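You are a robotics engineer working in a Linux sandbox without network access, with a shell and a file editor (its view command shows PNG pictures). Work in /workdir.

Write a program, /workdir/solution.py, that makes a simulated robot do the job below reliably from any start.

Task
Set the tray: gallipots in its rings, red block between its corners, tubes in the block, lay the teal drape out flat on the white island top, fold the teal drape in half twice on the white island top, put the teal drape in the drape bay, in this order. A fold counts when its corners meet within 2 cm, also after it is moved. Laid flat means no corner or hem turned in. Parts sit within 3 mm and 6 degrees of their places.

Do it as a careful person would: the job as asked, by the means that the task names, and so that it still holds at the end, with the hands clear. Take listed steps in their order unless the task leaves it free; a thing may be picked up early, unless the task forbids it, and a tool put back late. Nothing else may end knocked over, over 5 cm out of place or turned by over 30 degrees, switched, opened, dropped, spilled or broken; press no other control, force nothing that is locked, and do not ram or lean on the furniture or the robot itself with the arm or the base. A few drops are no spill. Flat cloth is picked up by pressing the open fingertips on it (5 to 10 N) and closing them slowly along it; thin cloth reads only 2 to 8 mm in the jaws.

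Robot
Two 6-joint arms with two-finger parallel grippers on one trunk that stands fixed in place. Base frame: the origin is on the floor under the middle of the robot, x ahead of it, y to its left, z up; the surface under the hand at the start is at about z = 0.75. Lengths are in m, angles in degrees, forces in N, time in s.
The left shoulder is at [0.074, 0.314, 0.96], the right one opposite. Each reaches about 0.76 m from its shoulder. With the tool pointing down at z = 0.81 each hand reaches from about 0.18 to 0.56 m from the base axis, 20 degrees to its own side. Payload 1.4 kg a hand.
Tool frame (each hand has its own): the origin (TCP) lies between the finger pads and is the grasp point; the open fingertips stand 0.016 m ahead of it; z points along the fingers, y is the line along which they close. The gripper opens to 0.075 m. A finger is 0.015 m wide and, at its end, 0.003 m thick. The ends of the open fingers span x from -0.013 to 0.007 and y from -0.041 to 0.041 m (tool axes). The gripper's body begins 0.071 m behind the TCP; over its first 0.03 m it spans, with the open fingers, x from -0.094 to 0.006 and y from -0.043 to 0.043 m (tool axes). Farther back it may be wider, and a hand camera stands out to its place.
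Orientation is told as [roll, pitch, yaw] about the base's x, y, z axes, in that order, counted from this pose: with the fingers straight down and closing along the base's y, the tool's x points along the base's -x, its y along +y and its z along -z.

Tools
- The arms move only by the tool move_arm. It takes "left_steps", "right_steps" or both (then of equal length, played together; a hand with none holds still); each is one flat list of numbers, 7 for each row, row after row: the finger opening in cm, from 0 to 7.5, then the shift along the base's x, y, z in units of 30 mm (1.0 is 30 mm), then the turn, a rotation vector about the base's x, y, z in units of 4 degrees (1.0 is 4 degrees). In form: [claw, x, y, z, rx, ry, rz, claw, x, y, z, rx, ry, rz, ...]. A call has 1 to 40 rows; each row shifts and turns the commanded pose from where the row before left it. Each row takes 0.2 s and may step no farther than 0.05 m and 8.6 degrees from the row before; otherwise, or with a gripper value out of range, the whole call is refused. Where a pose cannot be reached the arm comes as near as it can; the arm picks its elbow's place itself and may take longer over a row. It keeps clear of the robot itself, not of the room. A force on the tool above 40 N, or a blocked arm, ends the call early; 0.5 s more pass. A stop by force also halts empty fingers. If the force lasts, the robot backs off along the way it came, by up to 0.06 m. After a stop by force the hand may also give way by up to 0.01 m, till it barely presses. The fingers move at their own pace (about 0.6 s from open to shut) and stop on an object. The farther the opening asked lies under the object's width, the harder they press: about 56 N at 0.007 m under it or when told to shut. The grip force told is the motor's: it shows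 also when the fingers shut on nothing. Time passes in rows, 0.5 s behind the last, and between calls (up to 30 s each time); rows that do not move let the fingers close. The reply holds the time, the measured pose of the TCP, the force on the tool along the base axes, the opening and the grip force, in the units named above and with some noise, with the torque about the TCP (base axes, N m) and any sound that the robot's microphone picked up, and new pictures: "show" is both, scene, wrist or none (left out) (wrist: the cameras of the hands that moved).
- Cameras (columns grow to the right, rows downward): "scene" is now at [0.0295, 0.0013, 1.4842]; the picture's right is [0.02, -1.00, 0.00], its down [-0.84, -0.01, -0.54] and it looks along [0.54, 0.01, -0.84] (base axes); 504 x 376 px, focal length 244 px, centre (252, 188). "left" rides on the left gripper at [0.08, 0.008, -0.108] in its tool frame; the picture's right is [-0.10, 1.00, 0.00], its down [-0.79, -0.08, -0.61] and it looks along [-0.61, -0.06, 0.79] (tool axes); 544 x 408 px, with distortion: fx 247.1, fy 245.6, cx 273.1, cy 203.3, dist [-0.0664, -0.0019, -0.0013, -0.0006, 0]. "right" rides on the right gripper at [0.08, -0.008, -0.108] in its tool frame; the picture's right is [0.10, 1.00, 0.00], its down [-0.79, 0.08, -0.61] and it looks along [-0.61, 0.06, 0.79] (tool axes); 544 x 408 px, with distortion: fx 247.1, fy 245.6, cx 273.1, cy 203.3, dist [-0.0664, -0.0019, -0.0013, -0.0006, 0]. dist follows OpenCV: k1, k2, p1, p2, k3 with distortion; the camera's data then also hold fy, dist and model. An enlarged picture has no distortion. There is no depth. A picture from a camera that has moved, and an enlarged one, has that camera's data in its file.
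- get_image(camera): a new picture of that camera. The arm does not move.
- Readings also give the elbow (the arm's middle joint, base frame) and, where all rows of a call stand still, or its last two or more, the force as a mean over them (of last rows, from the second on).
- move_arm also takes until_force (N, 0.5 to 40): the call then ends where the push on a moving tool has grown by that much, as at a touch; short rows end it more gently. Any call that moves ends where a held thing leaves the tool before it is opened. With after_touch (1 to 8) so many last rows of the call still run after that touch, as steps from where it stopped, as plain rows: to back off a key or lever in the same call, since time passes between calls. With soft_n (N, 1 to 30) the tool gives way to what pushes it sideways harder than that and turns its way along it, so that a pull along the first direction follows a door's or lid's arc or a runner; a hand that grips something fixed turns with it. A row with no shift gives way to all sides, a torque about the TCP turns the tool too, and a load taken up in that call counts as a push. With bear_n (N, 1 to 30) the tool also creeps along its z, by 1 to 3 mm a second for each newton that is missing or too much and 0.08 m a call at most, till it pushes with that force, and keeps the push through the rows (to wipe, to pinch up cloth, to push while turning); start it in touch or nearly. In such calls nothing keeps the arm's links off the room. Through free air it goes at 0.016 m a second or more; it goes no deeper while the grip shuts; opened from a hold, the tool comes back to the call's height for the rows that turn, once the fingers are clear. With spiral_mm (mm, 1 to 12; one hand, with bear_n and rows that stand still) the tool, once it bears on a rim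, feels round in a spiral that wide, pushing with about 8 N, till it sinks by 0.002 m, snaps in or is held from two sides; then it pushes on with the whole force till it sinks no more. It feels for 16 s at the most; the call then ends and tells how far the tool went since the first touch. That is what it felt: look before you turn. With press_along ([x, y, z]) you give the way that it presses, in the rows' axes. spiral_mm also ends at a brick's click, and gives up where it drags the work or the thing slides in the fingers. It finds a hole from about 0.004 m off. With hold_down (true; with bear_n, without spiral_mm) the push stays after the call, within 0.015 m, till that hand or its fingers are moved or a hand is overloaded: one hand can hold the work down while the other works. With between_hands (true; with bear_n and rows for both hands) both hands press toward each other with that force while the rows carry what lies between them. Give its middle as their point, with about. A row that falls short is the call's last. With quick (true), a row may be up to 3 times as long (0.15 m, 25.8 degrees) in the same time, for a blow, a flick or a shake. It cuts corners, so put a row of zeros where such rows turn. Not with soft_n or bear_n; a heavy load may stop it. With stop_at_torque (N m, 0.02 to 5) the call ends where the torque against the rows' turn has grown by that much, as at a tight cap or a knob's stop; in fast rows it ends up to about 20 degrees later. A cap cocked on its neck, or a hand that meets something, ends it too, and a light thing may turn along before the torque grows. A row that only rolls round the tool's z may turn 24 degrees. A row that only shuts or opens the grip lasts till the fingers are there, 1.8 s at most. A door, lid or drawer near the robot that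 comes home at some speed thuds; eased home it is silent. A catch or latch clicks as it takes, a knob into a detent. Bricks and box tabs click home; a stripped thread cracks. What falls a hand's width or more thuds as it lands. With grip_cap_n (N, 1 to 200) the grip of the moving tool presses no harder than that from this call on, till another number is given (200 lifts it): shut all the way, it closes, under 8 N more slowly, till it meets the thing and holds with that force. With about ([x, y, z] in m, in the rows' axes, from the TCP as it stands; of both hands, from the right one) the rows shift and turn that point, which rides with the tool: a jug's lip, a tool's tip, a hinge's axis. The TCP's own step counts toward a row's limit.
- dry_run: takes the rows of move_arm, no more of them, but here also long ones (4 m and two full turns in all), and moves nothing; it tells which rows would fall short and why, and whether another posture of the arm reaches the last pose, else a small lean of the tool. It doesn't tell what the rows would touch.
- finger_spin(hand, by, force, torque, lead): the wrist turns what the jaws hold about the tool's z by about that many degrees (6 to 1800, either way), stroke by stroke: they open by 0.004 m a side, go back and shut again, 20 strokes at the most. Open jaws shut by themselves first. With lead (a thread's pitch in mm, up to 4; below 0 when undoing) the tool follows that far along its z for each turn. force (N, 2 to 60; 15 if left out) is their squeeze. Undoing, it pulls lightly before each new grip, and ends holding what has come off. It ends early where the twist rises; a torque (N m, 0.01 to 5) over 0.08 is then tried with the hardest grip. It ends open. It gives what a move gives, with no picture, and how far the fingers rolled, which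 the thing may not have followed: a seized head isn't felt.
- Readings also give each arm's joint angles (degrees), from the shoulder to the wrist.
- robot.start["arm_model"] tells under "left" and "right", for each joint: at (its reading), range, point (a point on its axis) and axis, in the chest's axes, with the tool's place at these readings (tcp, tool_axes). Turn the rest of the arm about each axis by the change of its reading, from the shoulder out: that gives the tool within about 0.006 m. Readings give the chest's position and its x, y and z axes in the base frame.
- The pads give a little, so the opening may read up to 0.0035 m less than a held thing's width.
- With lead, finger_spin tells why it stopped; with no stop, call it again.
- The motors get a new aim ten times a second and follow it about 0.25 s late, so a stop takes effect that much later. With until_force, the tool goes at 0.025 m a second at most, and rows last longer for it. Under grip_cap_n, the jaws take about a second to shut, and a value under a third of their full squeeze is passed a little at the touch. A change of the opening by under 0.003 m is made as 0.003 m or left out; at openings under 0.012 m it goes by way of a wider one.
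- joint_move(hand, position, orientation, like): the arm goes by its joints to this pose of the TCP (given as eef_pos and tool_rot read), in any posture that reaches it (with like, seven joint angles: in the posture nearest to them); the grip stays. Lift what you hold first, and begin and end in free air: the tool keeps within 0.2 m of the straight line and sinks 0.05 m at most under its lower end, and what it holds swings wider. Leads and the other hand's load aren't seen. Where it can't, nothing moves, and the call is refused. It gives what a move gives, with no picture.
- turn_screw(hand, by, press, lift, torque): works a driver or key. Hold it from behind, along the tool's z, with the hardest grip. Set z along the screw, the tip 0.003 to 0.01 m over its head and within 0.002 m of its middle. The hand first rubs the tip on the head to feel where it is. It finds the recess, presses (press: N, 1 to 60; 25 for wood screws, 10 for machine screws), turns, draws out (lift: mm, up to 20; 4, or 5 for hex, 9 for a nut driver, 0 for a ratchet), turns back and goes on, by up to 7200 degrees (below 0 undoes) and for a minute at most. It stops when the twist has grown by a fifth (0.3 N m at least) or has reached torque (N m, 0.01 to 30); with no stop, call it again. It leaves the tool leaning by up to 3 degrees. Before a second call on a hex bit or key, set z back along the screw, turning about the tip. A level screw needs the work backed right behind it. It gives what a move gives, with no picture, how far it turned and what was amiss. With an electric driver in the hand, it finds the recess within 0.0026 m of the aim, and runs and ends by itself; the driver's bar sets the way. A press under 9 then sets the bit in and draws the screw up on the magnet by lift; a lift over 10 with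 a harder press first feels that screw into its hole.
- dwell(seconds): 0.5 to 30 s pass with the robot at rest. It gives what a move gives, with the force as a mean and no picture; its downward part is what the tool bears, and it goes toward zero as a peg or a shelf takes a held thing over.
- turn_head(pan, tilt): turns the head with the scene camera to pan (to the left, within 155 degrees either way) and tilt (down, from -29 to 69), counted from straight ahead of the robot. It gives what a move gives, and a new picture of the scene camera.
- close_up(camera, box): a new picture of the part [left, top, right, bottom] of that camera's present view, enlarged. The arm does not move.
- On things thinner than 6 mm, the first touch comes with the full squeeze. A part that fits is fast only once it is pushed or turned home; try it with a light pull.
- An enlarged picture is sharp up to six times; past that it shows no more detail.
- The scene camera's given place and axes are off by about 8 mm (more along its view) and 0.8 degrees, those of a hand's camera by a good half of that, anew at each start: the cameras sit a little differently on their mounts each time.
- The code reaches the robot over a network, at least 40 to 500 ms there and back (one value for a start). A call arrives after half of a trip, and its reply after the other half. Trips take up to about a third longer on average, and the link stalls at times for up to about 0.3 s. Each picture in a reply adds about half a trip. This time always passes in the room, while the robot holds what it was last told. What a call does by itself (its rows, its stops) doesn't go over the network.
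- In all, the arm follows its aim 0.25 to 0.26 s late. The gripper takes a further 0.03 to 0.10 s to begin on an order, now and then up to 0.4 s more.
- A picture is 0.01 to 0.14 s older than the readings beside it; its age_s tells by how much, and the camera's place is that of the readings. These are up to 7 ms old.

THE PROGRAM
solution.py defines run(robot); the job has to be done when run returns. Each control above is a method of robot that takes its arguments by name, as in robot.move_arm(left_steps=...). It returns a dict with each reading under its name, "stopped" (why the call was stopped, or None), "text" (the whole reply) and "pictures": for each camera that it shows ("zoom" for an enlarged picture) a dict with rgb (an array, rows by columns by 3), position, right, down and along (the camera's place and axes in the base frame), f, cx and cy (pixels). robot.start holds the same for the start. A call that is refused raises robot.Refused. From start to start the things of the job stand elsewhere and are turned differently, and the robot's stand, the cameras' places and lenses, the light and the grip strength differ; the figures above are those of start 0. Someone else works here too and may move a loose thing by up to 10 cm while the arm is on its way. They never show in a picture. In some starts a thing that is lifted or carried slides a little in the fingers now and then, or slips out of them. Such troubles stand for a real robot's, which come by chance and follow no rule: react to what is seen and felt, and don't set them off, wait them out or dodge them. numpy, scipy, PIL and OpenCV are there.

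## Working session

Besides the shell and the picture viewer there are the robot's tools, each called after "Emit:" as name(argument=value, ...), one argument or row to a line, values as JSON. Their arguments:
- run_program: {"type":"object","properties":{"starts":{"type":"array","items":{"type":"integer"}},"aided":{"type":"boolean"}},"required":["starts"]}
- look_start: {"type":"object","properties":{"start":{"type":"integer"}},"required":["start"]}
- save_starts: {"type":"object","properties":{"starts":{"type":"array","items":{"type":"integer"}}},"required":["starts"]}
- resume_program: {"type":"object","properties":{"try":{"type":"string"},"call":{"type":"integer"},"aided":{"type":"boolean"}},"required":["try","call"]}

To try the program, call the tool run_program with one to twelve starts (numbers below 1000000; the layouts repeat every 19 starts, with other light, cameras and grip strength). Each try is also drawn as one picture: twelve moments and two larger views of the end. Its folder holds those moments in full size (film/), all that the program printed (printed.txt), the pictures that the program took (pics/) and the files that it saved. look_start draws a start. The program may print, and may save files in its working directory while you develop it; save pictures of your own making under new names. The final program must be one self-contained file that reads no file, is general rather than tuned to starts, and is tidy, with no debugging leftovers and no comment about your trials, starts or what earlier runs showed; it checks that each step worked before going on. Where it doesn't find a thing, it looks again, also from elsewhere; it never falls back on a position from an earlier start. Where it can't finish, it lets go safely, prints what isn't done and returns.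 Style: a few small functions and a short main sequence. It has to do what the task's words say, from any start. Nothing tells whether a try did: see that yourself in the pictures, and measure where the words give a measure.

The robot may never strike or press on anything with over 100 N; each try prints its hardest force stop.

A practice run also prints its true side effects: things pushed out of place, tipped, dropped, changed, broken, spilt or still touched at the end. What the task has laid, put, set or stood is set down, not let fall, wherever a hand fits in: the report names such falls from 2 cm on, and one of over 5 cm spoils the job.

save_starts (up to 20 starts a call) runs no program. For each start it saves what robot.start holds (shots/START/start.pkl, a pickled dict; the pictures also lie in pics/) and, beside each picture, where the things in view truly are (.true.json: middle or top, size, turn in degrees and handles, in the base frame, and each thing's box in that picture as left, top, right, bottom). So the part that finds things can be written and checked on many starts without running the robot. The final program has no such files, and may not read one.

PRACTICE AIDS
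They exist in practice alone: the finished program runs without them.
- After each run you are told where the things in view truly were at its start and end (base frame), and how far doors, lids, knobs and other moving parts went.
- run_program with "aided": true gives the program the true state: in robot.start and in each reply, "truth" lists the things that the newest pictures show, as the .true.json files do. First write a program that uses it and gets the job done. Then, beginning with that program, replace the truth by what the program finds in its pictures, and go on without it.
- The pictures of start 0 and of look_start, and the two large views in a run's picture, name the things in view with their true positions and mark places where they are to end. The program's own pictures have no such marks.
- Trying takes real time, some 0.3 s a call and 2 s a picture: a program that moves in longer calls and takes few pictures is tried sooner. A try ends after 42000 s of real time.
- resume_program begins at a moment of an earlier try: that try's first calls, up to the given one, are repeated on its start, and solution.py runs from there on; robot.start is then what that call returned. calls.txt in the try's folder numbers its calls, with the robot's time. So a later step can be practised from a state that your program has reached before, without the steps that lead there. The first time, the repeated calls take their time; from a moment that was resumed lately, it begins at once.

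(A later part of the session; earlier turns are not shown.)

```bash
cd /workdir && cat dev/p5_drape.py
```

```text
# ---------------------------------------------------------------- holding the drape by a hem

FINGER_END = 0.016
EMPTY = 0.0008                 # shut jaws that read less hold no cloth
BESIDE = 0.008                 # a hem is taken with one finger on it and one so far beside it
LEANS, ROLLS = np.arange(-36, 73, 6), np.arange(-42, 91, 6)


class Hold:
    """A hand's place on a hem, so far along it from a corner; `inward` points across the hem into the cloth."""

    def __init__(self, arm, corner, along, reach, inward, yaw=-90, lean=0):
        self.arm, self.corner, self.along, self.reach, self.inward = arm, corner, along, reach, inward
        self.yaw, self.lean, self.roll = yaw, lean, 0

    @property
    def tip(self):
        return placed(self.arm.pose, [0, 0, FINGER_END])

    def pose(self, tip, lean, roll):
        """The tool's pose, leaning along the hem and rolled inwards about it, with the fingertips there."""
        upright = hand_pose(tip, heading(self.inward) + self.yaw, lean)
        axes = turn(np.cross(self.inward, UP) * np.radians(roll)) @ upright[:3, :3]
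        return frame(tip - axes @ [0, 0, FINGER_END], axes)

    def place(self, corner):
        """Where the fingertips belong when the corner lies there."""
        return level(corner + (self.along + self.inward) * self.reach, TOP)

    def sight(self, view, doubt):
        """Finds the corner, and the hand's place on the hem, in a picture; tells whether both show."""
        points = teal_outline(view)
        corner = sight_corner(points, self.corner, self.along, self.inward, doubt) if self.reach else self.corner
        hem = None if corner is None else sight_hem(points, corner + self.along * self.reach, self.inward)
        if hem is not None:
            self.corner, self.hem = corner, level(hem, TOP)
        return hem is not None

    def ease(self, tips, roll, other, rolls=ROLLS, force=0):
        """The lean and roll nearest to the wanted ones that reach these places at ease beside the other arm."""
        best = (np.inf, None)
        for cost, *tilt in sorted((1.5 * abs(a - self.lean) + abs(b - roll), a, b) for a in LEANS for b in rolls):
            if cost >= best[0]:
                break
            for tip in tips:
                cost += self.arm.strain(self.pose(tip, *tilt), other, force) / len(tips) if cost < best[0] else 0
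            best = min(best, (cost, tilt), key=lambda option: option[0])
        if best[1] is None:
            raise Failed(f"the drape is out of the {self.arm.side} arm's reach")
        return best[1]


def look_at_hem(rig, hold, tilt):
    """Brings the hand over its place on the hem, and returns a picture that shows the corner."""
    arm = hold.arm
    for back, doubt in ((0.07, 0.04), (0.15, 0.12), (0.07, 0.04), (0.11, 0.12), (0.07, 0.04)):
        tip = level(hold.corner + hold.along * hold.reach + hold.inward * 0.01, TOP)
        away = unit(UP * 0.4 - hold.pose(tip, *hold.ease([tip], tilt, NO_BALLS))[:3, 2])
        over = tip + away * back
        rig.travel({arm: hold.pose(over, *hold.ease([tip + UP * 0.01, over], tilt, rig.hull_beside(arm)))})
        view = rig.look(arm)
        if hold.sight(view, doubt) and doubt < 0.05:
            return view
    raise Slipped("the drape's hem was not where it had been seen")


def scoop(rig, hold):
    """Presses one fingertip on the cloth and sweeps the hem up against it with the other."""
    arm, force = hold.arm, 10
    for bite in (0.035, 0.038, 0.041, 0.044):
        arm.opening = opening = bite + BESIDE
        widths = np.r_[np.arange(opening, 0.0115, -0.005), 0]
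        tilts = np.degrees(0.0006 / np.maximum(widths, 0.02))
        view = look_at_hem(rig, hold, tilts[0])
        for _ in range(4):
            tip = hold.hem + hold.inward * (bite - opening / 2)
            lean, _ = hold.ease([tip, tip + hold.inward * opening / 2], tilts[0], rig.hull_beside(arm), tilts[:1], force)
            lower = rig.press(arm, hold.pose(tip, lean, tilts[0]), force)
            view.refresh()
            hold.sight(view, 0.04)
            off = (hold.tip - hold.hem) @ hold.inward + opening / 2 - bite
            log('NOTE press', arm.side, round(lower, 4), 'lean', lean, 'off', round(off, 4), 'J3', round(np.degrees(arm.angles[2])))
            if abs(lower) < 0.004 and abs(off) < 0.004:
                break
        inner = level(hold.tip + hold.inward * opening / 2, TOP)
        poses = [hold.pose(inner - hold.inward * max(width, 0.003) / 2, lean, tilt) for width, tilt in zip(widths, tilts)]
        if rig.play({arm: arm.aims(poses[1:], -force * UP)}, {arm: widths[1:]}):
            rig.grip([arm], 0)
        poses = [shifted(pose, UP * 0.012) for pose in poses]
        rig.move({arm: poses[-1:]}, speed=0.05, learn=False)
        hold.taken = (inner - hold.hem) @ hold.inward
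        log('NOTE scoop', arm.side, arm.width, 'taken', round(hold.taken, 4), 'reach', round((inner - hold.corner) @ hold.along, 4))
        if arm.width > EMPTY:
            hold.reach, hold.start, hold.lean = (inner - hold.corner) @ hold.along, inner, lean
            return
        rig.play({arm: arm.aims(poses[::-1], np.zeros(3))}, {arm: widths[::-1]})
        rig.move({arm: [shifted(poses[0], UP * 0.04)]})
    raise Failed("the drape's hem could not be picked up")


def gather(rig, hold):
    """Sets a fingertip on the table on either side of a corner, and shuts them on all its layers."""
    arm, force = hold.arm, 9
    for hold.reach in hold.reach + np.array([0, 0.003, 0.006]):
        arm.opening, hold.lean = min(OPEN, 3 * hold.reach + 0.022), 6
        view, hold.lean = look_at_hem(rig, hold, 0), 42
        for _ in range(4):
            lean, _ = hold.ease([hold.place(hold.corner)], 0, rig.hull_beside(arm), [0], force)
            lower = rig.press(arm, hold.pose(hold.place(hold.corner), lean, 0), force)
            view.refresh()
            hold.sight(view, 0.04)
            if max(abs(lower), apart(hold.tip, hold.place(hold.corner))) < 0.004:
                break
        pose, hold.start = hold.pose(level(hold.tip, TOP), lean, 0), level(hold.tip, TOP)
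        widths = np.r_[np.arange(arm.opening - 0.008, 0.0115, -0.008), 0]
        if rig.play({arm: arm.aims([pose] * len(widths), -force * UP)}, {arm: widths}):
            rig.grip([arm], 0)
        log('NOTE key gather', arm.side[0], arm.width, 'lean', lean, ((hold.tip - hold.corner) @ np.c_[hold.inward, hold.along] * 1000).round())
        taken = (hold.tip - hold.corner) @ (hold.inward + hold.along) / 2
        rig.move({arm: [shifted(pose, UP * 0.012)]}, speed=0.05, learn=False)
        if arm.width > EMPTY:
            hold.reach, hold.taken, hold.lean = taken, taken, lean
            return
        rig.grip([arm], OPEN)
        rig.move({arm: [shifted(pose, UP * 0.05)]})
    raise Failed("the drape's corner could not be picked up")


def lower_finger(hold, corner, along, inward, up, opening=OPEN):
    """The pose of the rolled hand that has its lower fingertip so far along, inwards and up from a corner."""
    across = hold.inward * np.cos(np.radians(hold.roll)) + UP * np.sin(np.radians(hold.roll))
    tip = level(corner, TOP + up) + hold.along * along + hold.inward * inward
    return hold.pose(tip + across * (opening / 2 + 0.003), hold.lean, hold.roll)


def layer_left_behind(rig, arm):
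    """Whether cloth shows beneath the lower one of the shut fingers."""
    view = rig.look(arm)
    beneath = grid_of(np.arange(0, 0.013, 0.002), np.arange(-0.022, -0.007, 0.002), FINGER_END)
    return view.sample(teal_mask(view).astype(np.float32), placed(arm.pose, beneath)).mean() > 0.2


def trace_hem(rig, hold, loose_layers):
    """Slips a finger under the hem that the other hand holds up, runs it along to the corner and shuts the jaws."""
    arm, widths = hold.arm, np.r_[np.arange(0.075, 0.012, -0.01), 0]
    beside = [(0.01, -0.02, 0.05), (0.01, -0.02, 0.005), (0.09, -0.02, 0.002)]

    def poses(steps):
        return [lower_finger(hold, corner, *step) for step in steps]

    def strain(tilt):
        hold.lean, hold.roll = tilt
        worst = max(arm.strain(pose, rig.hull_beside(arm)) for pose in poses(beside + under + shut[-1:]))
        return worst + 0.1 * abs(hold.lean) - hold.roll
    for depth in (0.028, 0.034, 0.04, 0.034):
        under = [(0.095, depth + 0.01, 0), (0.02, depth, 0)]
        shut = [(0.02, depth, 0.007 * (1 - width / OPEN), width) for width in widths]
        points, arm.opening, hold.yaw = survey_drape(rig), OPEN, -90
        corner = points[(points @ (hold.along + hold.inward)).argmin()]
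        leans = np.array([0, -12, -18, -24, -30]) * np.sign(hold.along[1])
        hold.lean, hold.roll = min(((lean, roll) for lean in leans for roll in (54, 48, 42)), key=strain)
        log('PEEK', _N[0]); log('NOTE trace', arm.side, hold.lean, hold.roll, round(min(999, strain((hold.lean, hold.roll)) + 54)), mm(corner[:2]))
        rig.travel({arm: poses(beside)[0]})
        rig.feel_top(arm, shifted(poses(beside)[0], -0.05 * UP), 4)
        seen = sight_corner(teal_outline(rig.look(arm)), corner, hold.along, hold.inward, 0.05)
        log('NOTE trace corner', None if seen is None else mm(seen - corner)[:2])
        corner = corner if seen is None else seen
        rig.move({arm: poses(beside[1:])}, speed=0.08, learn=False)
        rig.move({arm: poses(under)}, speed=0.05, push=-V('drag', 1.5) * UP)
        if rig.play({arm: arm.aims(poses(shut), np.zeros(3))}, {arm: widths}):
            rig.grip([arm], 0)
        log('NOTE key traced', arm.side[0], arm.width); peek(rig, arm); pairs(rig, 't')
        if arm.width > EMPTY and not (loose_layers and layer_left_behind(rig, arm)):
            hold.reach, hold.taken, hold.start = 0.023, 0.014, level(hold.tip, TOP)
            return
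        arm.opening = 0.02
        rig.move({arm: poses([(0.02, depth, 0.007, 0.02), (0.02, -0.015, 0.012, 0.02), (0.02, -0.015, 0.08, 0.02)])}, speed=0.06)
        rest(rig, [arm])
    raise Failed("the drape's corner could not be taken between the fingers")


def carry(rig, ways, tilts=None, speed=0.12, push=(0, 0, 0)):
    """Takes the fingertips of each hold through its points, all in step; tilts holds yaw, lean and roll for each."""
    last, paths = {hold: hold.tip for hold in ways}, {hold.arm: [] for hold in ways}
    hulls = {arm: arm.hull(arm.angles + arm.offsets) for arm in rig.arms}
    for index, ends in enumerate(zip(*ways.values())):
        count = int(max(np.linalg.norm(end - last[hold]) for hold, end in zip(ways, ends)) / (0.6 * speed)) + 1
        for hold, tilt in zip(ways, np.broadcast_to(tilts[index], (2, 3)) if tilts else []):
            hold.yaw, hold.lean, hold.roll = tilt
        for tips in np.linspace(list(last.values()), ends, count + 1)[1:]:
            for hold, tip in zip(ways, tips):
                arm, other = hold.arm, hulls[rig.other(hold.arm)]
                pose = hold.pose(tip, *hold.ease([tip], hold.roll, other))
                paths[arm].append(pose)
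                hulls[arm] = arm.hull(arm.solve(pose)[0] + arm.offsets)
        last = dict(zip(ways, ends))
    if rig.move(paths, speed=speed, push=push) or any(hold.arm.opening == 0 and hold.arm.width < EMPTY for hold in ways):
        raise Slipped("the drape slipped out of the fingers")


def let_go(rig, ends, opening=0.06, stroke=()):
    """Opens the fingers at these places just over the top, so that the hem unrolls, and withdraws by way of a stroke."""
    rig.settle({hold.arm: shifted(hold.arm.pose, end - hold.tip) for hold, end in ends.items()}, 0.0015, 2)
    log(note_release(rig, ends))
    arms = [hold.arm for hold in ends]
    rig.grip(arms, opening, round(opening / 0.02))
    way = np.array([*stroke, (0.03, 0.09)] if stroke else [(0, 0.06), (0, 0.11)])
    carry(rig, {hold: level(hold.tip, TOP) + way @ [hold.inward, UP] for hold in ends}, speed=0.06 if stroke else 0.12)
    rest(rig, arms)


def rest(rig, arms):
    for arm in arms[::-1]:
        rig.travel({arm: rest_pose(arm)})


# ---------------------------------------------------------------- sliding the drape under the fingertips

def touch_cloth(rig, arm, point, force, lean=0, opening=0.012, yaw=None):
    """Presses the fingertips on the cloth, and returns the hand's place."""
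    tip = level(point, CLOTH)
    hold = Hold(arm, tip, toward(90), 0, toward(0), arm.bearing(tip) if yaw is None else yaw, lean)
    pose = hold.pose(tip, *hold.ease([tip, tip + UP * 0.04], 0, rig.hull_beside(arm), [0], force))
    arm.opening = opening
    rig.travel({arm: shifted(pose, UP * 0.04)})
    rig.feel_top(arm, pose, force)
    return hold


def lift_fingers(rig, holds):
    carry(rig, {hold: hold.tip + np.outer([0.012, 0.045], UP) for hold in holds}, speed=0.08)


def slide_cloth(rig, arm, point, shift):
    """Presses the fingertips on the cloth and slides it along."""
    hold = touch_cloth(rig, arm, point, 5)
    end, way = hold.tip + shift, unit(shift)
    for lead in (0, 1, 1):
        short = (end - hold.tip) @ way
        if short > 0.002:
            carry(rig, {hold: [end + way * short * lead]}, speed=0.04, push=5 * (0.5 * way - UP))
    lift_fingers(rig, [hold])


# ---------------------------------------------------------------- spreading, folding and stowing the drape

def within_reach(rig):
    """The ends of the drape's near hem, after they have been pushed clear of the robot."""
    for _ in range(3):
        left, right = near_hem(survey_drape(rig))
        across = unit(left - right)
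        ends = [(rig.left, left, -across), (rig.right, right, across)]
        close = [(arm, end, along) for arm, end, along in ends if end[0] < 0.258]
        for arm, end, along in close:
            slide_cloth(rig, arm, end + np.cross(across, UP) * 0.05 + along * 0.05, toward(0) * (0.28 - end[0]))
            rest(rig, [arm])
        if not close:
            return left, right
    raise Failed("the drape's hem lies too near the robot")


def spread(rig, tray):
    """Lifts the drape by its near hem till it hangs free, swings it out and lays it down towards the robot."""
    left, right = within_reach(rig)
    across = unit(left - right)
    inward = np.cross(across, UP)
    holds = [Hold(rig.left, left, -across, 0.015, inward), Hold(rig.right, right, across, 0.015, inward)]
    for hold in holds:
        scoop(rig, hold)
    high = DRAPE[0] - holds[0].taken + V('clear', 0.045)
    carry(rig, {hold: [hold.start + inward * 0.1 + UP * 0.17, hold.start + inward * 0.12 + UP * high] for hold in holds},
          [(-90, 0, 20), (-90, 0, 60)])
    rim = placed(tray, TRAY_RIM).min(0)
    corner = level([max(0.262, rim[0] - 0.017), rim[1] - 0.037], TOP)
    span, run = DRAPE[1] + 0.006 - holds[0].reach - holds[1].reach, 0.625 - corner[0]
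    for hold in holds:
        hold.inward, hold.lean = toward(0), 0
    ends = {hold: corner + [hold.taken, -holds[0].reach - aside, 0] for hold, aside in zip(holds, (0, span))}
    carry(rig, {hold: [end + [run - 0.135, 0, high]] for hold, end in ends.items()}, [(-90, 0, 75)])
    rig.call("dwell", seconds=1.5)
    log(hang(rig))
    path = np.array([[run, 0, high], [run, 0, high - V('drop', 0.026)], [run, 0, high - 0.07], [run - 0.025, 0, run - 0.025],
                     [0.2, 0, 0.225], [0.04, 0, 0.07]])
    carry(rig, {hold: end + path for hold, end in ends.items()}, [(-90, 0, roll) for roll in (75, 75, 75, 70, 45, 36)], speed=0.23)
    ends = {hold: end + [0.006, 0, 0.028] for hold, end in ends.items()}
    carry(rig, {hold: [end] for hold, end in ends.items()}, speed=0.08)
    let_go(rig, ends)


def smooth(rig, corners):
    """Draws the last two of the corners outwards where a ridge keeps a side short."""
    for other, end, beside in (corners[[0, 3, 2]], corners[[1, 2, 3]]):
        way, short = unit(end - other), DRAPE[0] - np.linalg.norm(end - other)
        if short > 0.012:
            slide_cloth(rig, rig.right, end - way * 0.06 + unit(beside - end) * 0.045, way * min(short - 0.004, 0.05))
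    rest(rig, [rig.right])


def lay_flat(rig, tray):
    for _ in range(4):
        spread(rig, tray)
        for order in (1, -1, None):
            points = survey_drape(rig)
            log('PEEK', _N[0]); corners()
            if has_size(points, DRAPE, 0.015):
                log('NOTE key blunt', np.array(blunt_corners(points)).astype(int))
                if not any(blunt_corners(points)):
                    return
                break
            if order:
                log('NOTE key smooth', order)
                smooth(rig, four_corners(points)[::order])
    raise Failed("the drape would not lie flat")


def near_holds(rig, reach, yaw=-90):
    left, right, far_right, far_left = four_corners(survey_drape(rig))
    way = unit(far_left + far_right - left - right)
    across = np.cross(way, UP)
    return [Hold(*place, reach, way, yaw) for place in zip(rig.arms, (left, right), (across, -across))]


def landing_places(free, leads):
    """Where the fingertips let go for the held corners to fall on the free ones."""
    return {hold: level(corner, TOP) + hold.along * (hold.reach + slack) - hold.inward * (hold.taken + lead)
            for (hold, corner), (slack, lead) in zip(free.items(), leads)}


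def fold(rig, holds, length, far, tilts, leads, height):
    """Lifts the held corners till the far ones are drawn within reach, and turns them over; returns where to let go."""
    way, near = holds[0].inward, np.mean([hold.corner[0] for hold in holds])
    taken = np.mean([hold.taken for hold in holds])
    ahead, half, high = 0.25 - near - taken, length / 2 - 0.018 - taken, length + 0.325 - taken - far
    rise = np.outer([0, ahead, ahead, ahead + 0.03], way) + np.outer([0.06, half, high, half], UP)
    carry(rig, {hold: hold.start + hold.along * 0.003 + rise for hold in holds}, tilts[:4])
    free, seen = {hold: hold.corner + way * (far - near) for hold in holds}, set()
    for stages in ([], [(0.5, 0.7)], [(0.27, 0.5)]):
        if stages:
            carry(rig, {hold: end + half * np.array(stages) @ [-way, UP]
                        for hold, end in landing_places(free, leads).items()}, speed=0.1)
        for hold in holds[::-1]:
            corner = sight_corner(teal_outline(rig.look(hold.arm)), free[hold], hold.along, -way, 0.06)
            log(note_free(hold, corner, free))
            if corner is not None:
                for other in set(holds) - seen - {hold}:
                    free[other] = free[other] + corner - free[hold]
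                free[hold] = corner
                seen.add(hold)
    ends = {hold: end + UP * height for hold, end in landing_places(free, leads).items()}
    carry(rig, {hold: [end + (UP - way) * 0.02, end] for hold, end in ends.items()}, tilts[4:], 0.08)
    log(FREE.__setitem__(0, free))
    return ends


def check_size(rig, sides, fault):
    if not has_size(survey_drape(rig), sides, V('play', 0.025)):
        raise Failed(fault)


def unroll_hem(rig):
    """Strokes over the upper half of the folded drape, just above it, wherever its hem has stayed turned back."""
    for _ in range(6):
        view, points = picture_drape(rig)
        corners = four_corners(points)
        lip, way = turned_hem(view, corners), unit([-1, -1, 1, 1] @ corners)
        if not len(lip):
            return
        log('NOTE key lip', len(lip)); log('PEEK', _N[0]); pairs(None, 'key')
        across = np.cross(way, UP)
        aside = np.clip(np.median((lip - corners[3]) @ across), 0.055, DRAPE[1] - 0.055)
        back = np.percentile((corners[3] - lip) @ way, 90) + 0.025
        hold = touch_cloth(rig, rig.right, corners[3] + across * aside - way * back, 3, 0, OPEN, heading(way))
        carry(rig, {hold: level(hold.tip, CLOTH) + np.array([[0, 0.005], [back, 0.004]]) @ [way, UP]}, speed=0.04)
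        lift_fingers(rig, [hold])
        rest(rig, [rig.right])
    raise Failed("the drape's hem stays turned back")


def fold_once(rig, tray):
    holds = near_holds(rig, 0.015)
    for hold in holds[::-1]:
        scoop(rig, hold)
    tilts = [(-90, 0, roll) for roll in (0, 0, 0, 0, -18, -30)]
    let_go(rig, fold(rig, holds, DRAPE[0], max(0.46, tray[0, 3] + 0.145), tilts, [(0.003, 0.010), (0.005, 0.003)], 0.03))
    unroll_hem(rig)
    check_size(rig, DRAPE / [2, 1], "the corners of the first fold do not meet")


def right_rim(tray):
    return placed(tray, TRAY_RIM)[:, 1].min()


def turn_strip(rig, tray):
    """Turns the folded drape to the right by a quarter, sliding it under the fingertips of both hands."""
    corners, rim = four_corners(survey_drape(rig)), right_rim(tray)
    knots = np.array([[*corners.mean(0)[:2], heading([1, -1, -1, 1] @ corners) - 90],
                      [0.43, rim - 0.232, -30], [0.47, rim - 0.21, -60], [0.5, rim - 0.165, -96]])
    path = np.vstack([knots[0], *(np.linspace(a, b, 4)[1:] for a, b in zip(knots, knots[1:]))])
    lefts, rights = np.swapaxes([placed(upright(level(place, CLOTH), place[2]), [[-0.078, 0.03, 0], [0.06, -0.125, 0]])
                                 for place in path], 0, 1)
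    left = touch_cloth(rig, rig.left, lefts[0], 4, 30, 0.004)
    right = touch_cloth(rig, rig.right, rights[0], 4, 12, 0.004, V('turn_yaw', 75))
    tilts = [[(left.yaw, 30, 0), (right.yaw + angle, 12, 0)] for angle in path[1:, 2] - path[0, 2]]
    carry(rig, {left: lefts[1:], right: rights[1:]}, tilts, 0.08, -4 * UP)
    lift_fingers(rig, [left, right])
    rest(rig, rig.arms)


def raised(hold, height):
    """Where a hand holds its corner up so that the hem slopes down to the other corner."""
    return hold.start + hold.along * height ** 2 / V('give', 0.3) + (UP + hold.inward * V('lift_in', 0.1)) * height


def take_end(rig):
    """Takes both corners at the near end of the strip by their faces: each hand holds the end up for the other."""
    holds = left, right = near_holds(rig, 0.014, -45)
    gather(rig, left)
    carry(rig, {left: [raised(left, height) for height in (0.02, 0.04, 0.06, V('lift', 0.08))]},
          [(yaw, 42, 0) for yaw in (-50, -62, -76, -90)], 0.1)
    trace_hem(rig, right, loose_layers=True)
    carry(rig, {left: [raised(left, 0.05), raised(left, 0.015)], right: [raised(right, 0.04), raised(right, V('lift', 0.08) - 0.005)]},
          [[(-90, 30, 18), (-90, -30, 18)], [(-90, 24, 12), (-90, -48, -6)]], 0.08)
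    let_go(rig, {left: left.tip}, OPEN)
    trace_hem(rig, left, loose_layers=False)
    for hold in holds:
        hold.start = hold.place(hold.corner)
    return holds


def fold_again(rig, tray):
    turn_strip(rig, tray)
    log(stage(rig, tray, 'turned'))
    fold_strip(rig, tray)


def fold_strip(rig, tray):
    corners = four_corners(survey_drape(rig))
    slide_cloth(rig, rig.right, corners.mean(0), [0.395 - corners[:2, 0].min(), min(right_rim(tray) - 0.1, -0.12) - corners[0, 1], 0])
    rest(rig, [rig.right])
    tilts = [[(-90, 24, roll), (-90, -24, roll)] for roll in (24, 0, 0, 0, -24, -36)]
    ends = fold(rig, take_end(rig), DRAPE[1], 0.46, tilts, [(0.010, 0.013), (-0.006, 0.014)], 0.018)
    let_go(rig, ends, 0.04, [(0.02, 0.014), (0.05, 0.011), (0.06, 0.03)])
    check_size(rig, DRAPE[::-1] / 2, "the corners of the second fold do not meet")


def press_crease(rig):
    """Presses the open fingertips on the crease, all along it."""
    points = survey_drape(rig)
    left, right = four_corners(points)[:2]
    along, last = unit(right - left), apart(left, right) - OPEN - 0.016
    for start in (0, 0.025, 0.05, last):
        spot = left + along * (start + OPEN / 2 + 0.008)
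        edge = sight_hem(points, spot, np.cross(UP, along))
        spot = (spot if edge is None else edge) + np.cross(UP, along) * 0.008
        lift_fingers(rig, [touch_cloth(rig, rig.right, spot, 8, opening=OPEN, yaw=heading(along) + 90)])
    rest(rig, [rig.right])


def stow(rig, tray):
    """Slides the packet beside the bay, and draws it over the rim by the corner where its creases meet."""
    press_crease(rig)
    corners = four_corners(survey_drape(rig))
    slide_cloth(rig, rig.right, corners.mean(0), level(placed(tray, BAY + [-0.01, -0.2, 0]), CLOTH) - corners[0])
    rest(rig, [rig.right])
    hold = near_holds(rig, 0.018, -45)[0]
    gather(rig, hold)
    path = placed(tray, BAY + [[0.035, -0.19, 0.04], [0.07, -0.125, 0.05], [0.045, -0.03, 0.04], [-0.01, 0.045, 0.03],
                               [-0.075, 0.094, 0.014]])
    carry(rig, {hold: path}, [(yaw, 24, 0) for yaw in (-58, -78, -74, -65, -54)], 0.08)
    let_go(rig, {hold: path[-1]})
```

```bash
cd /workdir && cat dev/p1_base.py
```

```text
"""Sets the transfer tray, then spreads the teal drape, folds it twice and lays it in its bay."""
import cv2
import numpy as np
from scipy.optimize import least_squares
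from scipy.spatial.transform import Rotation

TOP = 0.75                     # height of the island top
FLOOR = TOP + 0.004            # height of the tray's floor
UP = np.array([0.0, 0.0, 1.0])
FINGERS_DOWN = np.diag([-1.0, 1.0, -1.0])
OPEN = 0.075


class Failed(Exception):
    """A step did not work, and trying again has not helped."""


class Slipped(Failed):
    """A thing has left its place or the fingers; the step can begin again."""


# ---------------------------------------------------------------- geometry

def turn(vector):
    return cv2.Rodrigues(np.asarray(vector, float))[0]


def turn_between(a, b):
    return Rotation.from_matrix(b[:3, :3] @ a[:3, :3].T).as_rotvec()


def frame(origin, axes=np.eye(3)):
    pose = np.eye(4)
    pose[:3, :3], pose[:3, 3] = axes, origin
    return pose


def shifted(pose, shift, spin=(0, 0, 0)):
    """The pose moved, and turned about its own origin, in base axes."""
    return frame(pose[:3, 3] + shift, turn(spin) @ pose[:3, :3])


def gap(a, b):
    return np.r_[b[:3, 3] - a[:3, 3], turn_between(a, b)]


def placed(pose, points):
    return np.asarray(points, float) @ pose[:3, :3].T + pose[:3, 3]


def level(xy, z):
    return np.array([xy[0], xy[1], z])


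def unit(vector):
    return vector / np.linalg.norm(vector, axis=-1, keepdims=True)


def heading(vector):
    return np.degrees(np.arctan2(vector[1], vector[0]))


def toward(yaw):
    return np.array([np.cos(np.radians(yaw)), np.sin(np.radians(yaw)), 0.0])


def wrapped(angle, period=360):
    return (angle + period / 2) % period - period / 2


def hand_pose(point, yaw, lean=0.0):
    """Tool pose with a level closing line, the fingers leaning towards yaw."""
    return frame(point, turn(UP * np.radians(yaw)) @ turn([0, -np.radians(lean), 0]) @ FINGERS_DOWN)


class View:
    """A picture with its camera: `told` is the camera's pose as read, `pose` the corrected one."""

    def __init__(self, picture, correct, cast):
        axes = np.stack([picture["right"], picture["down"], picture["along"]], axis=1)
        self.told = frame(picture["position"], Rotation.from_matrix(axes).as_matrix())
        self.correct = correct
        self.refresh()
        self.lens = np.array([[picture["f"], 0, picture["cx"] - 0.5],
                              [0, picture.get("fy", picture["f"]), picture["cy"] - 0.5], [0, 0, 1]])
        self.dist = np.array(picture.get("dist", np.zeros(5)), float)
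        self.rgb = (picture["rgb"] / cast).astype(np.float32)
        self.size = np.array(self.rgb.shape[1::-1])

    def refresh(self):
        self.pose = self.correct(self.told)

    @property
    def origin(self):
        return self.pose[:3, 3]

    def project(self, points):
        local = placed(np.linalg.inv(self.pose), points)
        flat = local[..., :2] / np.maximum(local[..., 2:], 1e-3)
        x, y = np.moveaxis(np.clip(flat, -1.6, 1.6), -1, 0)
        k1, k2, p1, p2, k3 = self.dist
        r2 = x * x + y * y
        k = 1 + r2 * (k1 + r2 * (k2 + r2 * k3))
        bent = [x * k + 2 * p1 * x * y + p2 * (r2 + 2 * x * x), y * k + 2 * p2 * x * y + p1 * (r2 + 2 * y * y)]
        return np.stack(bent, axis=-1) * self.lens.diagonal()[:2] + self.lens[:2, 2]

    def local_rays(self, pixels):
        pixels = np.asarray(pixels, float).reshape(-1, 1, 2)
        if not len(pixels):
            return np.zeros((0, 3))
        flat = cv2.undistortPointsIter(pixels, self.lens, self.dist, None, None, (3, 20, 1e-6))[:, 0]
        return np.c_[flat, np.ones(len(flat))]

    def rays(self, pixels):
        return self.local_rays(pixels) @ self.pose[:3, :3].T

    def on_level(self, pixels, z):
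        return meet_level(self.origin, self.rays(pixels), z)

    def shows(self, pixels, margin=3):
        return np.all((pixels > margin) & (pixels < self.size - 1 - margin), axis=-1)

    def sample(self, image, points):
        return sample(image, self.project(points))


def meet_level(origin, rays, z):
    return origin + rays * ((z - origin[2]) / np.minimum(rays[:, 2], -1e-6))[:, None]


def sample(image, pixels):
    """Image values at fractional pixels, which come as rows by columns by 2."""
    pixels = pixels.astype(np.float32)
    return cv2.remap(image, pixels[..., 0], pixels[..., 1], cv2.INTER_LINEAR, borderMode=cv2.BORDER_REPLICATE)


def colour_cast(rgb):
    """A camera's colour cast, judged from the lighter ones of the pixels that are nearly grey."""
    some = rgb[::4, ::4].reshape(-1, 3).astype(float)
    some = some[(some.max(1) < 250) & (some.min(1) > 0.55 * some.max(1)) & (some.min(1) > 50)]
    if len(some) < 200:
        return np.ones(3)
    some = some[some[:, 0] >= np.median(some[:, 0])]
    return np.median(some / some.mean(1, keepdims=True), axis=0)


# ---------------------------------------------------------------- arms

JOINTS = [0, 1, 3, 4, 5, 6]                                    # the third reading is no joint
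FRICTION = np.radians([0.2, 0.55, 0.45, 0.45, 0.4, 0.35])      # how far a moving joint trails its aim
STIFFNESS = np.array([80.0, 80, 80, 20, 10, 10])               # N m / rad
SAG = 0.00015                                                  # m / N by which the arm bends unread
ELBOW_BENT = np.radians(27)
STAND = np.array([0.176, 0.44, 0.858])                          # the arms keep out of this box round the robot
HAND_BALLS = np.array([[0.08, 0, -0.108, 0.026], [0.03, 0, -0.14, 0.015],          # camera and its rod
                       [-0.044, 0.018, -0.112, 0.046], [-0.044, -0.018, -0.112, 0.046],
                       [-0.01, 0.042, -0.09, 0.018], [-0.01, -0.042, -0.09, 0.018], [-0.03, 0, -0.06, 0.035]])
LINK_RADII = (0.06, 0.045, 0.04, 0.04)
NO_BALLS = np.zeros((0, 4))


class Arm:
    """Kinematics of one arm, with the errors of its joint readings and of its camera's mount."""

    def __init__(self, side, start):
        model, chest = start["arm_model"][side], np.array(start["chest position"])
        self.side = side
        self.zero = np.radians(model["at"])[JOINTS]
        self.limits = np.radians(model["range"])[JOINTS] + np.radians([4, -4])
        self.limits[2, 0] = ELBOW_BENT
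        self.points = np.array(model["point"])[JOINTS] + chest
        self.axes = unit(np.array(model["axis"])[JOINTS])
        self.tool = frame(model["tcp"] + chest, Rotation.from_matrix(np.transpose(model["tool_axes"])).as_matrix())
        self.offsets, self.mount = np.zeros(6), np.zeros(6)
        self.lead = np.array([-FRICTION, FRICTION])   # aim minus angle, turning down and up
        self.way = np.zeros(6)
        self.obstacles = NO_BALLS
        self.read(start)
        self.aim, self.opening = self.angles, OPEN

    def read(self, reply):
        axes = Rotation.from_euler("xyz", reply[self.side + "_tool_rot"], degrees=True).as_matrix()
        told = frame(reply[self.side + "_eef_pos"], axes @ FINGERS_DOWN)
        self.angles = np.radians(reply[self.side + "_joint angles"])[JOINTS]
        pose, jacobian = self.forward(self.angles)
        weight = np.array([1, 1, 1, 0.1, 0.1, 0.1])
        self.angles = self.angles + damped_solve(jacobian * weight[:, None], gap(pose, told) * weight, 0.05)
        self.told = told
        self.width = reply[self.side + "_width"]
        self.force = np.array(reply[self.side + "_contact_force"])

    def chain(self, angles):
        """The joints' points and axes, and the tool's pose, at these joint angles."""
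        chain, points, axes = np.eye(4), [], []
        for point, axis, angle in zip(self.points, self.axes, angles - self.zero):
            points.append(placed(chain, point))
            axes.append(chain[:3, :3] @ axis)
            spin = turn(axis * angle)
            chain = chain @ frame(point - spin @ point, spin)
        return np.array(points), np.array(axes), chain @ self.tool

    def forward(self, angles):
        """Tool pose and Jacobian at these joint angles."""
        points, axes, pose = self.chain(angles)
        return pose, np.vstack([np.cross(axes, pose[:3, 3] - points).T, axes.T])

    def hull(self, angles):
        """Balls, as x, y, z and radius, that cover the hand and then the arm."""
        points, _, pose = self.chain(angles)
        links = [np.c_[np.linspace(a, b, 7), np.full(7, radius)]
                 for a, b, radius in zip(points[1:], points[2:], LINK_RADII)]
        return np.vstack([np.c_[placed(pose, HAND_BALLS[:, :3]), HAND_BALLS[:, 3]], *links])

    def solve(self, pose, angles=None):
        """Joint readings that put the tool at this true pose, and whether they reach it."""
        if angles is None:
            swing = np.radians(self.bearing(pose[:3, 3])) * self.axes[0, 2]
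            angles = np.r_[swing, np.radians([25, 95, 50, 90, 0])]
        weight, miss = np.array([1, 1, 1, 0.2, 0.2, 0.2]), 0
        for _ in range(30):
            now, jacobian = self.forward(angles + self.offsets)
            error = gap(now, pose) * weight
            if np.linalg.norm(error) < 5e-5 or abs(miss - np.linalg.norm(error)) < 0.01 * miss:
                break
            miss = np.linalg.norm(error)
            step = damped_solve(jacobian * weight[:, None], error, 0.01)
            angles = np.clip(angles + step * min(1, 0.4 / np.abs(step).max()), *self.limits.T)
        return angles, np.linalg.norm(error) < 1e-3

    def strain(self, pose, other=NO_BALLS, force=0):
        """How awkward a pose is: infinite where it is out of reach or the hand has no room."""
        angles, found = self.solve(pose)
        if not found or np.any(np.abs(angles[:, None] - self.limits) < 0.05) or self.room(angles, force) < 0:
            return np.inf
        crowding = max(0, 0.045 - ball_gap(self.hull(angles + self.offsets), other))
        return max(0, 50 - np.degrees(angles[2])) + 3000 * crowding

    def reaches(self, *poses):
        return all(self.strain(pose) < np.inf for pose in poses)

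    def room(self, angles, force=0):
        """The hand's distance from the robot's stand, from the island and from what stands on it."""
        aim = angles + self.yielding(angles, -UP * force) if force else angles
        told, true = self.hull(aim)[:len(HAND_BALLS)], self.hull(angles + self.offsets)
        stand = (np.abs(told[:, :3]) - told[:, 3:] - STAND).max(1).min()
        return min(stand, (true[:, 2] - true[:, 3]).min() - TOP - 0.006, ball_gap(true, self.obstacles))

    def yielding(self, angles, push):
        """How far the joints' aims have to lie beyond their angles for the tool to push so."""
        return self.forward(angles)[1][:3].T @ push / STIFFNESS

    def bearing(self, point):
        return heading(point - self.points[0])

    def true_tool(self, angles, told, offsets):
        return self.forward(angles + offsets)[0] @ np.linalg.inv(self.forward(angles)[0]) @ told

    @property
    def pose(self):
        return self.true_tool(self.angles, self.told, self.offsets)

    @property
    def point(self):
        return self.pose[:3, 3]

    def correct_by(self, shift):
        """Takes it that the tool truly lies shifted by so much from where it was thought to be."""
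        self.offsets = self.offsets + damped_solve(self.forward(self.angles)[1], np.r_[shift, 0, 0, 0], 0.02)

    def camera_correction(self):
        """A function from the camera's told pose to its true one, for the present posture."""
        angles, told = self.angles, self.told

        def correct(camera, errors=None):
            errors = np.r_[self.offsets, self.mount] if errors is None else errors
            on_tool = shifted(np.linalg.inv(told) @ camera, errors[6:9], errors[9:])
            return self.true_tool(angles, told, errors[:6]) @ on_tool
        return correct

    def aims(self, poses, push):
        """Joint aims that follow the poses, leading friction and pushing with the given force."""
        angles, aims = self.angles, []
        for pose in poses:
            before, angles = angles, self.solve(pose, angles)[0]
            if np.linalg.norm(self.forward(angles + self.offsets)[0][:3, 3] - pose[:3, 3]) > 0.01:
                raise Failed(f"a place is out of the {self.side} arm's reach")
            self.way = np.clip(self.way + (angles - before) / np.radians(0.06), -1, 1)
            lead = (self.lead[0] * (1 - self.way) + self.lead[1] * (1 + self.way)) / 2
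            aims.append(angles + lead + self.yielding(angles, push))
        self.goal = angles
        return aims

    def learn_lead(self):
        self.aim = self.angles + np.clip(self.aim - self.angles, -0.035, 0.035)
        short = np.clip(self.goal - self.angles, -0.01, 0.01) * 0.6
        self.lead += np.outer([1, 0], short * (self.way < -0.5)) + np.outer([0, 1], short * (self.way > 0.5))
        self.lead = np.clip(self.lead, np.array([-3 * FRICTION, -FRICTION]), np.array([FRICTION, 3 * FRICTION]))

    def row(self, aim, opening):
        step = gap(self.forward(self.aim)[0], self.forward(aim)[0])
        self.aim = aim
        return [opening * 100, *(step[:3] / 0.03), *(np.degrees(step[3:]) / 4)]


def ball_gap(some, others):
    gaps = np.linalg.norm(some[:, None, :3] - others[:, :3], axis=2) - some[:, 3:] - others[:, 3]
    return gaps.min(initial=1.0)


def damped_solve(matrix, wanted, damping):
    return matrix.T @ np.linalg.solve(matrix @ matrix.T + damping ** 2 * np.eye(len(wanted)), wanted)


def steps_needed(a, b, shift, degrees):
    step = gap(a, b)
    return max(1, int(np.ceil(max(np.linalg.norm(step[:3]) / shift, np.degrees(np.linalg.norm(step[3:])) / degrees))))


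class Rig:
    """The robot: moves its arms along true poses and takes pictures with corrected cameras."""

    def __init__(self, robot):
        self.robot = robot
        self.left, self.right = self.arms = [Arm(side, robot.start) for side in ("left", "right")]
        self.head_errors = np.zeros(6)
        self.casts = {camera: colour_cast(picture["rgb"]) for camera, picture in robot.start["pictures"].items()}
        self.scene = self.view(robot.start["pictures"]["scene"])
        self.eyes = {arm: (self.view(robot.start["pictures"][arm.side], arm), arm.pose) for arm in self.arms}

    def other(self, arm):
        return self.right if arm is self.left else self.left

    def hull_beside(self, arm):
        other = self.other(arm)
        return other.hull(other.angles + other.offsets)

    def view(self, picture, arm=None):
        if arm:
            return View(picture, arm.camera_correction(), self.casts[arm.side])
        return View(picture, self.correct_head, self.casts["scene"])

    def correct_head(self, camera, errors=None):
        errors = self.head_errors if errors is None else errors
        return camera @ frame(errors[:3], turn(errors[3:]))

    def call(self, tool, **arguments):
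        reply = getattr(self.robot, tool)(**arguments)
        for arm in self.arms:
            if arm.side + "_eef_pos" in reply:
                arm.read(reply)
        return reply

    def look(self, arm=None):
        """A whole picture from this arm's camera, or from the head's."""
        camera = arm.side if arm else "scene"
        view = self.view(self.call("get_image", camera=camera)["pictures"][camera], arm)
        if not arm:
            self.scene = view
        return view

    def zoom(self, points, arm=None):
        """A picture from this arm's camera, or from the head's, enlarged to hold these points."""
        whole = self.scene
        if arm:
            whole, hand = self.eyes[arm]
            points = placed(hand @ np.linalg.inv(arm.pose), points)
        pixels, size = whole.project(points), whole.size
        half = size / 2 * np.clip((np.ptp(pixels, axis=0) / size).max(), 1 / 6, 1)
        middle = np.clip((pixels.min(0) + pixels.max(0)) / 2, half, size - half)
        box = [int(round(edge)) for edge in (*(middle - half), *(middle + half))]
        return self.view(self.call("close_up", camera=arm.side if arm else "scene", box=box)["pictures"]["zoom"], arm)

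    def play(self, aims, openings=None, **options):
        """Sends the arms through joint aims; returns why they were stopped, or None."""
        if self.clearance(aims) < 0.008:
            raise Failed("the arms would get in each other's way")
        rows, longest = {arm: [] for arm in aims}, (0.14, 24) if options.get("quick") else (0.047, 8)
        for index in range(len(next(iter(aims.values())))):
            ends = {arm: (arm.aim, aims[arm][index]) for arm in aims}
            parts = max(steps_needed(arm.forward(a)[0], arm.forward(b)[0], *longest) for arm, (a, b) in ends.items())
            for arm, (a, b) in ends.items():
                opening = openings[arm][index] if openings else arm.opening
                rows[arm] += [arm.row(a + (b - a) * (part + 1) / parts, opening) for part in range(parts)]
                arm.opening = opening
        for first in range(0, len(next(iter(rows.values()))), 40):
            steps = {arm.side + "_steps": np.ravel(rows[arm][first:first + 40]).tolist() for arm in aims}
            reply = self.call("move_arm", **steps, **options)
            halted = [arm for arm in aims if reply["stopped"] or f"{arm.side} hand out of reach" in reply["text"]]
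            for arm in halted:
                arm.aim, arm.way = arm.angles, np.zeros(6)
            if halted:
                return reply["stopped"] or "out of reach"
        return None

    def clearance(self, aims):
        """How near the arms come to each other on their way through these joint aims."""
        count = len(next(iter(aims.values())))
        hulls = [[arm.hull(angles + arm.offsets) for angles in aims.get(arm, [arm.angles] * count)] for arm in self.arms]
        return min(map(ball_gap, *hulls))

    def move(self, paths, speed=0.18, push=(0, 0, 0), learn=True, **options):
        """Takes each arm in straight lines through its poses, all in step."""
        last, poses = {arm: arm.pose for arm in paths}, {arm: [] for arm in paths}
        for index in range(len(next(iter(paths.values())))):
            count = max(steps_needed(last[arm], paths[arm][index], speed * 0.2, 7.5) for arm in paths)
            for arm in paths:
                step = gap(last[arm], paths[arm][index])
                poses[arm] += [shifted(last[arm], step[:3] * part, step[3:] * part)
                               for part in np.arange(1, count + 1) / count]
                last[arm] = paths[arm][index]
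        stopped = self.play({arm: arm.aims(poses[arm], np.array(push)) for arm in paths}, **options)
        if learn and not stopped and not np.any(push):
            for arm in paths:
                arm.learn_lead()
        return stopped

    def travel(self, goals, **options):
        """Swings each arm through the free air to its pose, round its own base and evenly in height."""
        if not all(arm.solve(pose)[1] for arm, pose in goals.items()):
            raise Failed("a place is out of reach")
        ends = {arm: (arm.angles, arm.solve(pose)[0]) for arm, pose in goals.items()}
        count = max(max(steps_needed(arm.pose, goals[arm], 0.033, 5.5), int(np.abs(b - a).max() / 0.11))
                    for arm, (a, b) in ends.items())
        paths = {arm: [arm.forward(angles + arm.offsets)[0] for angles in np.linspace(a, b, count + 1)[1:]]
                 for arm, (a, b) in ends.items()}
        for arm, path in paths.items():
            for pose, z in zip(path, np.linspace(arm.point[2], path[-1][2, 3], count + 1)[1:]):
                pose[2, 3] = z
        return self.move(paths, speed=0.23, **options)

    def settle(self, poses, within=0.001, tries=4):
        """Repeats a move until friction leaves the tools no farther off than that."""
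        for _ in range(tries):
            off = {arm: [pose] for arm, pose in poses.items() if np.linalg.norm(pose[:3, 3] - arm.point) > within}
            if not off or self.move(off):
                break

    def press(self, arm, pose, force):
        """Presses on a surface that is expected at this pose; returns how much lower it was felt."""
        self.move({arm: [shifted(pose, UP * 0.012)]}, speed=0.1)
        stages = [(0.009, 0), (0.006, 0), (0.003, 0), (0, 0), (0, 1 / 3), (0, 2 / 3), (0, 1)]
        self.play({arm: [arm.aims([shifted(pose, UP * z)], -UP * force * part)[0] for z, part in stages]})
        lower = pose[2, 3] - arm.point[2] - force * SAG
        arm.correct_by(UP * lower)
        return lower

    def feel_top(self, arm, pose, force):
        """Presses till the surface is felt where it is expected."""
        for _ in range(3):
            if abs(self.press(arm, pose, force)) < 0.004:
                return

    def grip(self, arms, opening, steps=1, **options):
        openings = {arm: np.linspace(arm.opening, opening, steps + 1)[1:] for arm in arms}
        return self.play({arm: [arm.aim] * steps for arm in arms}, openings, **options)
```

```bash
cd /workdir && grep -n -A22 "trace right" runs/094_start0/log.txt | cut -c1-330 | head -60; cat dev/d0.py | head -150
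```

```text
167:NOTE trace right -18.0 54 2 [387, -266]
168-#123 move_arm t=259.3 | r n=18 at [ 0.3764 -0.2634  0.8384] err [-2.  -2.  -3.3][-0.4  0.2 -0.1  1.   0.  -0.3] F[-0.2 -0.4  3.8] w=0.0749 g=0.1 
169-#124 move_arm t=260.5 | r n=2 at [ 0.382  -0.2624  0.8027] err [ 3.6 -0.9 -1. ][-0.1  0.9 -0.9 -0.2 -0.4  0.1] F[-1.3  0.4  4.1] w=0.0749 g=0.0 
170-#125 move_arm t=262.6 | r n=7 at [ 0.3729 -0.2605  0.7883] err [-5.5  0.9 -3.5][ 0.1  0.2  0.8 -0.2  0.4 -0.5] F[-0.2 -1.3  3. ] w=0.0749 g=0.1 
171-#126 get_image t=None {'camera': 'right'} taken
172-NOTE trace corner [-13, -10]
173-#127 move_arm t=265.0 | r n=7 at [ 0.3645 -0.1943  0.7927] err [-0.5 -3.  -1. ][-0.5  0.2  0.2 -0.1  0.1  0.1] F[-2.9 -4.7  6.3] w=0.0749 g=0.0 
174-#128 move_arm t=266.6 | r n=14 at [ 0.3761 -0.1924  0.7926] err [-37.9  69.4   1. ][ 16.8   0.7   9.8 -13.5  13.1  11.8] F[ 0.5 -1.   0.5] w=0.0749 g=0.2  stops so far: 1, the hardest at 40 N stopped in row 4 (right hand): the force on the tool passed its limit at 40 N (the readings are from after the stop); the commanded po
175-#129 move_arm t=269.2 | r n=9 at [ 0.3915 -0.2604  0.7703] err [0.2 0.8 2. ][ 0.4 -0.2  0.4 -0.9  0.5  0.1] F[0.  0.3 4.7] w=0.0023 g=55.9  stops so far: 1, the hardest at 40 N
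176-NOTE key traced r 0.0023
177-#130 close_up t=None {'camera': 'right', 'box': [185, 129, 354, 256]}
178-PEEKW 130
179-#131 get_image t=None {'camera': 'scene'} taken
180-DRAPE [[726, -284, 760], [384, -274, 778], [383, -274, 777], [730, -286, 751]] {'top_z': 0.851, 'lies_open': 0.43}
181-NOTE t [[-4, 2, 9], [1, 0, 1]] max 10
182-#132 get_image t=None {'camera': 'right'} taken
183-#133 move_arm t=273.0 | l n=11 at [ 0.4207 -0.1084  0.7866] err [ 3.1 -2.9  7.2][ 0.  -0.9  0.3 -0.9  0.3  0.7] F[-5.5  6.1  1.1] w=0.0023 g=55.6 | r n=11 at [ 0.4135 -0.2439  0.8353] err [ 0.8  2.2 -2.6][ 0.6  0.2 -0.1 -0.6  0.5  0.1] F[-1.1 -0.1 -1.1] w=0.0023 g=56.2  stops so far: 1, the hardest at 40 N
184-#134 get_image t=None {'camera': 'scene'} taken
185-DRAPE [[704, -294, 761], [420, -264, 837], [419, -264, 840], [708, -296, 751]] {'top_z': 0.847, 'lies_open': 0.41}
186-NOTE release [([424, -115, 773], 'took', [13, 13], 'z', [0.21, -0.42, -0.88], 'y', [0.97, 0.02, 0.22])]
187-#135 move_arm t=275.6 | l n=4 at [ 0.4194 -0.1074  0.7849] err [ 1.7 -1.8  5.5][ 0.  -0.6 -0.1 -0.2  0.3  0.9] F[-1.9  2.3  0.7] w=0.0749 g=0.1  stops so far: 1, the hardest at 40 N
188-#136 move_arm t=277.3 | l n=5 at [ 0.4205 -0.1062  0.8754] err [0.9 1.3 1.1][-0.1 -0.2  0.2 -0.   0.2  0.2] F[-1.   1.9 -2.2] w=0.0749 g=0.0  stops so far: 1, the hardest at 40 N
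189-#137 move_arm t=283.5 | l n=27 at [0.1732 0.5317 0.9446] err [3.  1.5 4.6][ 0.9  0.5 -1.6  1.1  1.   0.8] F[3.3 3.2 0.7] w=0.0749 g=0.0  stops so far: 1, the hardest at 40 N
FREE=[None]; P={}
def V(name,default): return P.get(name,default)
NAMES={GALLIPOT:'steel gallipot',BLOCK:'red tube block',TUBE:'flushing tube'}
def check(part,tray,pose):
    if not TRUTH: return
    O=level(np.array(TRUTH['transfer tray'][0]['centre'])+[-0.1277,-0.0012,0],FLOOR); c=placed(np.linalg.inv(tray)@pose,UP*part.size[2]/2)
    if part is TUBE: O=np.array(TRUTH['red tube block'][0]['centre'])-UP*0.014-CORNERS
    t=min(TRUTH[NAMES[part]],key=lambda t:np.linalg.norm(t['centre']-O-c))
    log('NOTE    true-est',((t['centre']-O-c)*1000).round(1),'tilt',t['tilt'])
def failed():
    import traceback; e=sys.exc_info()[1]; log('NOTE FAILED',repr(e),[(fr.name,fr.lineno) for fr in traceback.extract_tb(e.__traceback__)])
def guarded(f):
    def run(robot):
        try: f(robot)
        except Exception: failed()
    return run
def mm(v): return (np.asarray(v)*1000).round().astype(int).tolist()
FOUR=((0,3),(1,3),(2,3)); TWO=((0,3),(1,2))
def pairs(rig,name,ps=TWO):
    if not TRUTH: return
    c=corners(rig); log('NOTE',name,[mm(c[a]-c[b]) for a,b in ps],'max',int(1000*max(np.linalg.norm(c[a]-c[b]) for a,b in (ps if len(ps)==2 else [(i,j) for i in range(4) for j in range(i)]))))
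def note_free(hold,corner,free):
    if not TRUTH: return
    c=np.array(TRUTH['teal drape'][0]['own_corners']); true=c[np.linalg.norm(c-free[hold],axis=1).argmin()]
    log('NOTE free',hold.arm.side,None if corner is None else (mm((corner-free[hold])[:2]),mm((corner-true)[:2])))
def note_release(rig,ends):
    if TRUTH: corners(rig)
    f=FREE[0]; FREE[0]=None
    log('NOTE release',[(mm(h.tip-(f[h] if f else 0)),'took',mm([h.taken,h.reach]),'z',h.arm.pose[:3,2].round(2).tolist(),'y',h.arm.pose[:3,1].round(2).tolist()) for h in ends])
def peek(rig,arm):
    if TRUTH: log('PEEKW',rig.zoom(placed(arm.pose,[[0,0.06,0.05],[0,-0.06,0.05],[0,0,-0.03]]),arm).n)
def hang(rig):
    if TRUTH:
        c=corners(rig); m=c[:2].mean(0); log('NOTE key hang',mm(c[:2,2]-TOP),'C',mm(c[2]-level(c[1],TOP)),'D',mm(c[3]-level(c[0],TOP))); log('PEEKH',_N[0])
def stage(rig,tray,name):
    ps=dict(lay_flat=((0,1),(3,2)),fold_once=TWO,turned=TWO,fold_again=FOUR,fold_strip=FOUR,stow=FOUR).get(name)
    if ps:
        if name=='stow': survey_drape(rig)
        if name!='turned' and name!='lay_flat': log('PEEK',_N[0])
        pairs(rig if name=='turned' else None,name,ps)
    dump(rig,name,tray=tray)
def set_tubes(rig,tray):
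    for arm in rig.arms: arm.obstacles = np.vstack([rim_balls(tray), *(part.balls(tray @ frame(place)) for part, place in PLACES)]) + [0, 0, 0, 0.003]
def resumed(robot):
    rig,st=restore(robot); return rig,st['tray'],st['name']
def chain(rig,tray,*steps):
    for f in steps: f(rig,tray); stage(rig,tray,f.__name__)
LAYOUTS={0: [0.434, -0.245], 1: [0.413, -0.225], 2: [0.353, -0.274], 3: [0.429, -0.178], 4: [0.443, -0.259], 5: [0.461, -0.187], 6: [0.432, -0.176], 7: [0.428, -0.198], 8: [0.418, -0.247], 9: [0.462, -0.344], 10: [0.485, -0.261], 11: [0.469, -0.171], 12: [0.436, -0.18], 13: [0.36, -0.146], 14: [0.379, -0.332], 15: [0.414, -0.339], 16: [0.407, -0.274], 17: [0.376, -0.252], 18: [0.411, -0.253]}
def layout(robot):
    c=np.array([t for t in robot.start['truth'] if t['name']=='teal drape'][0]['centre'][:2])
    return min(LAYOUTS,key=lambda k:np.linalg.norm(c-LAYOUTS[k]))
main=run; run=guarded(main)
```

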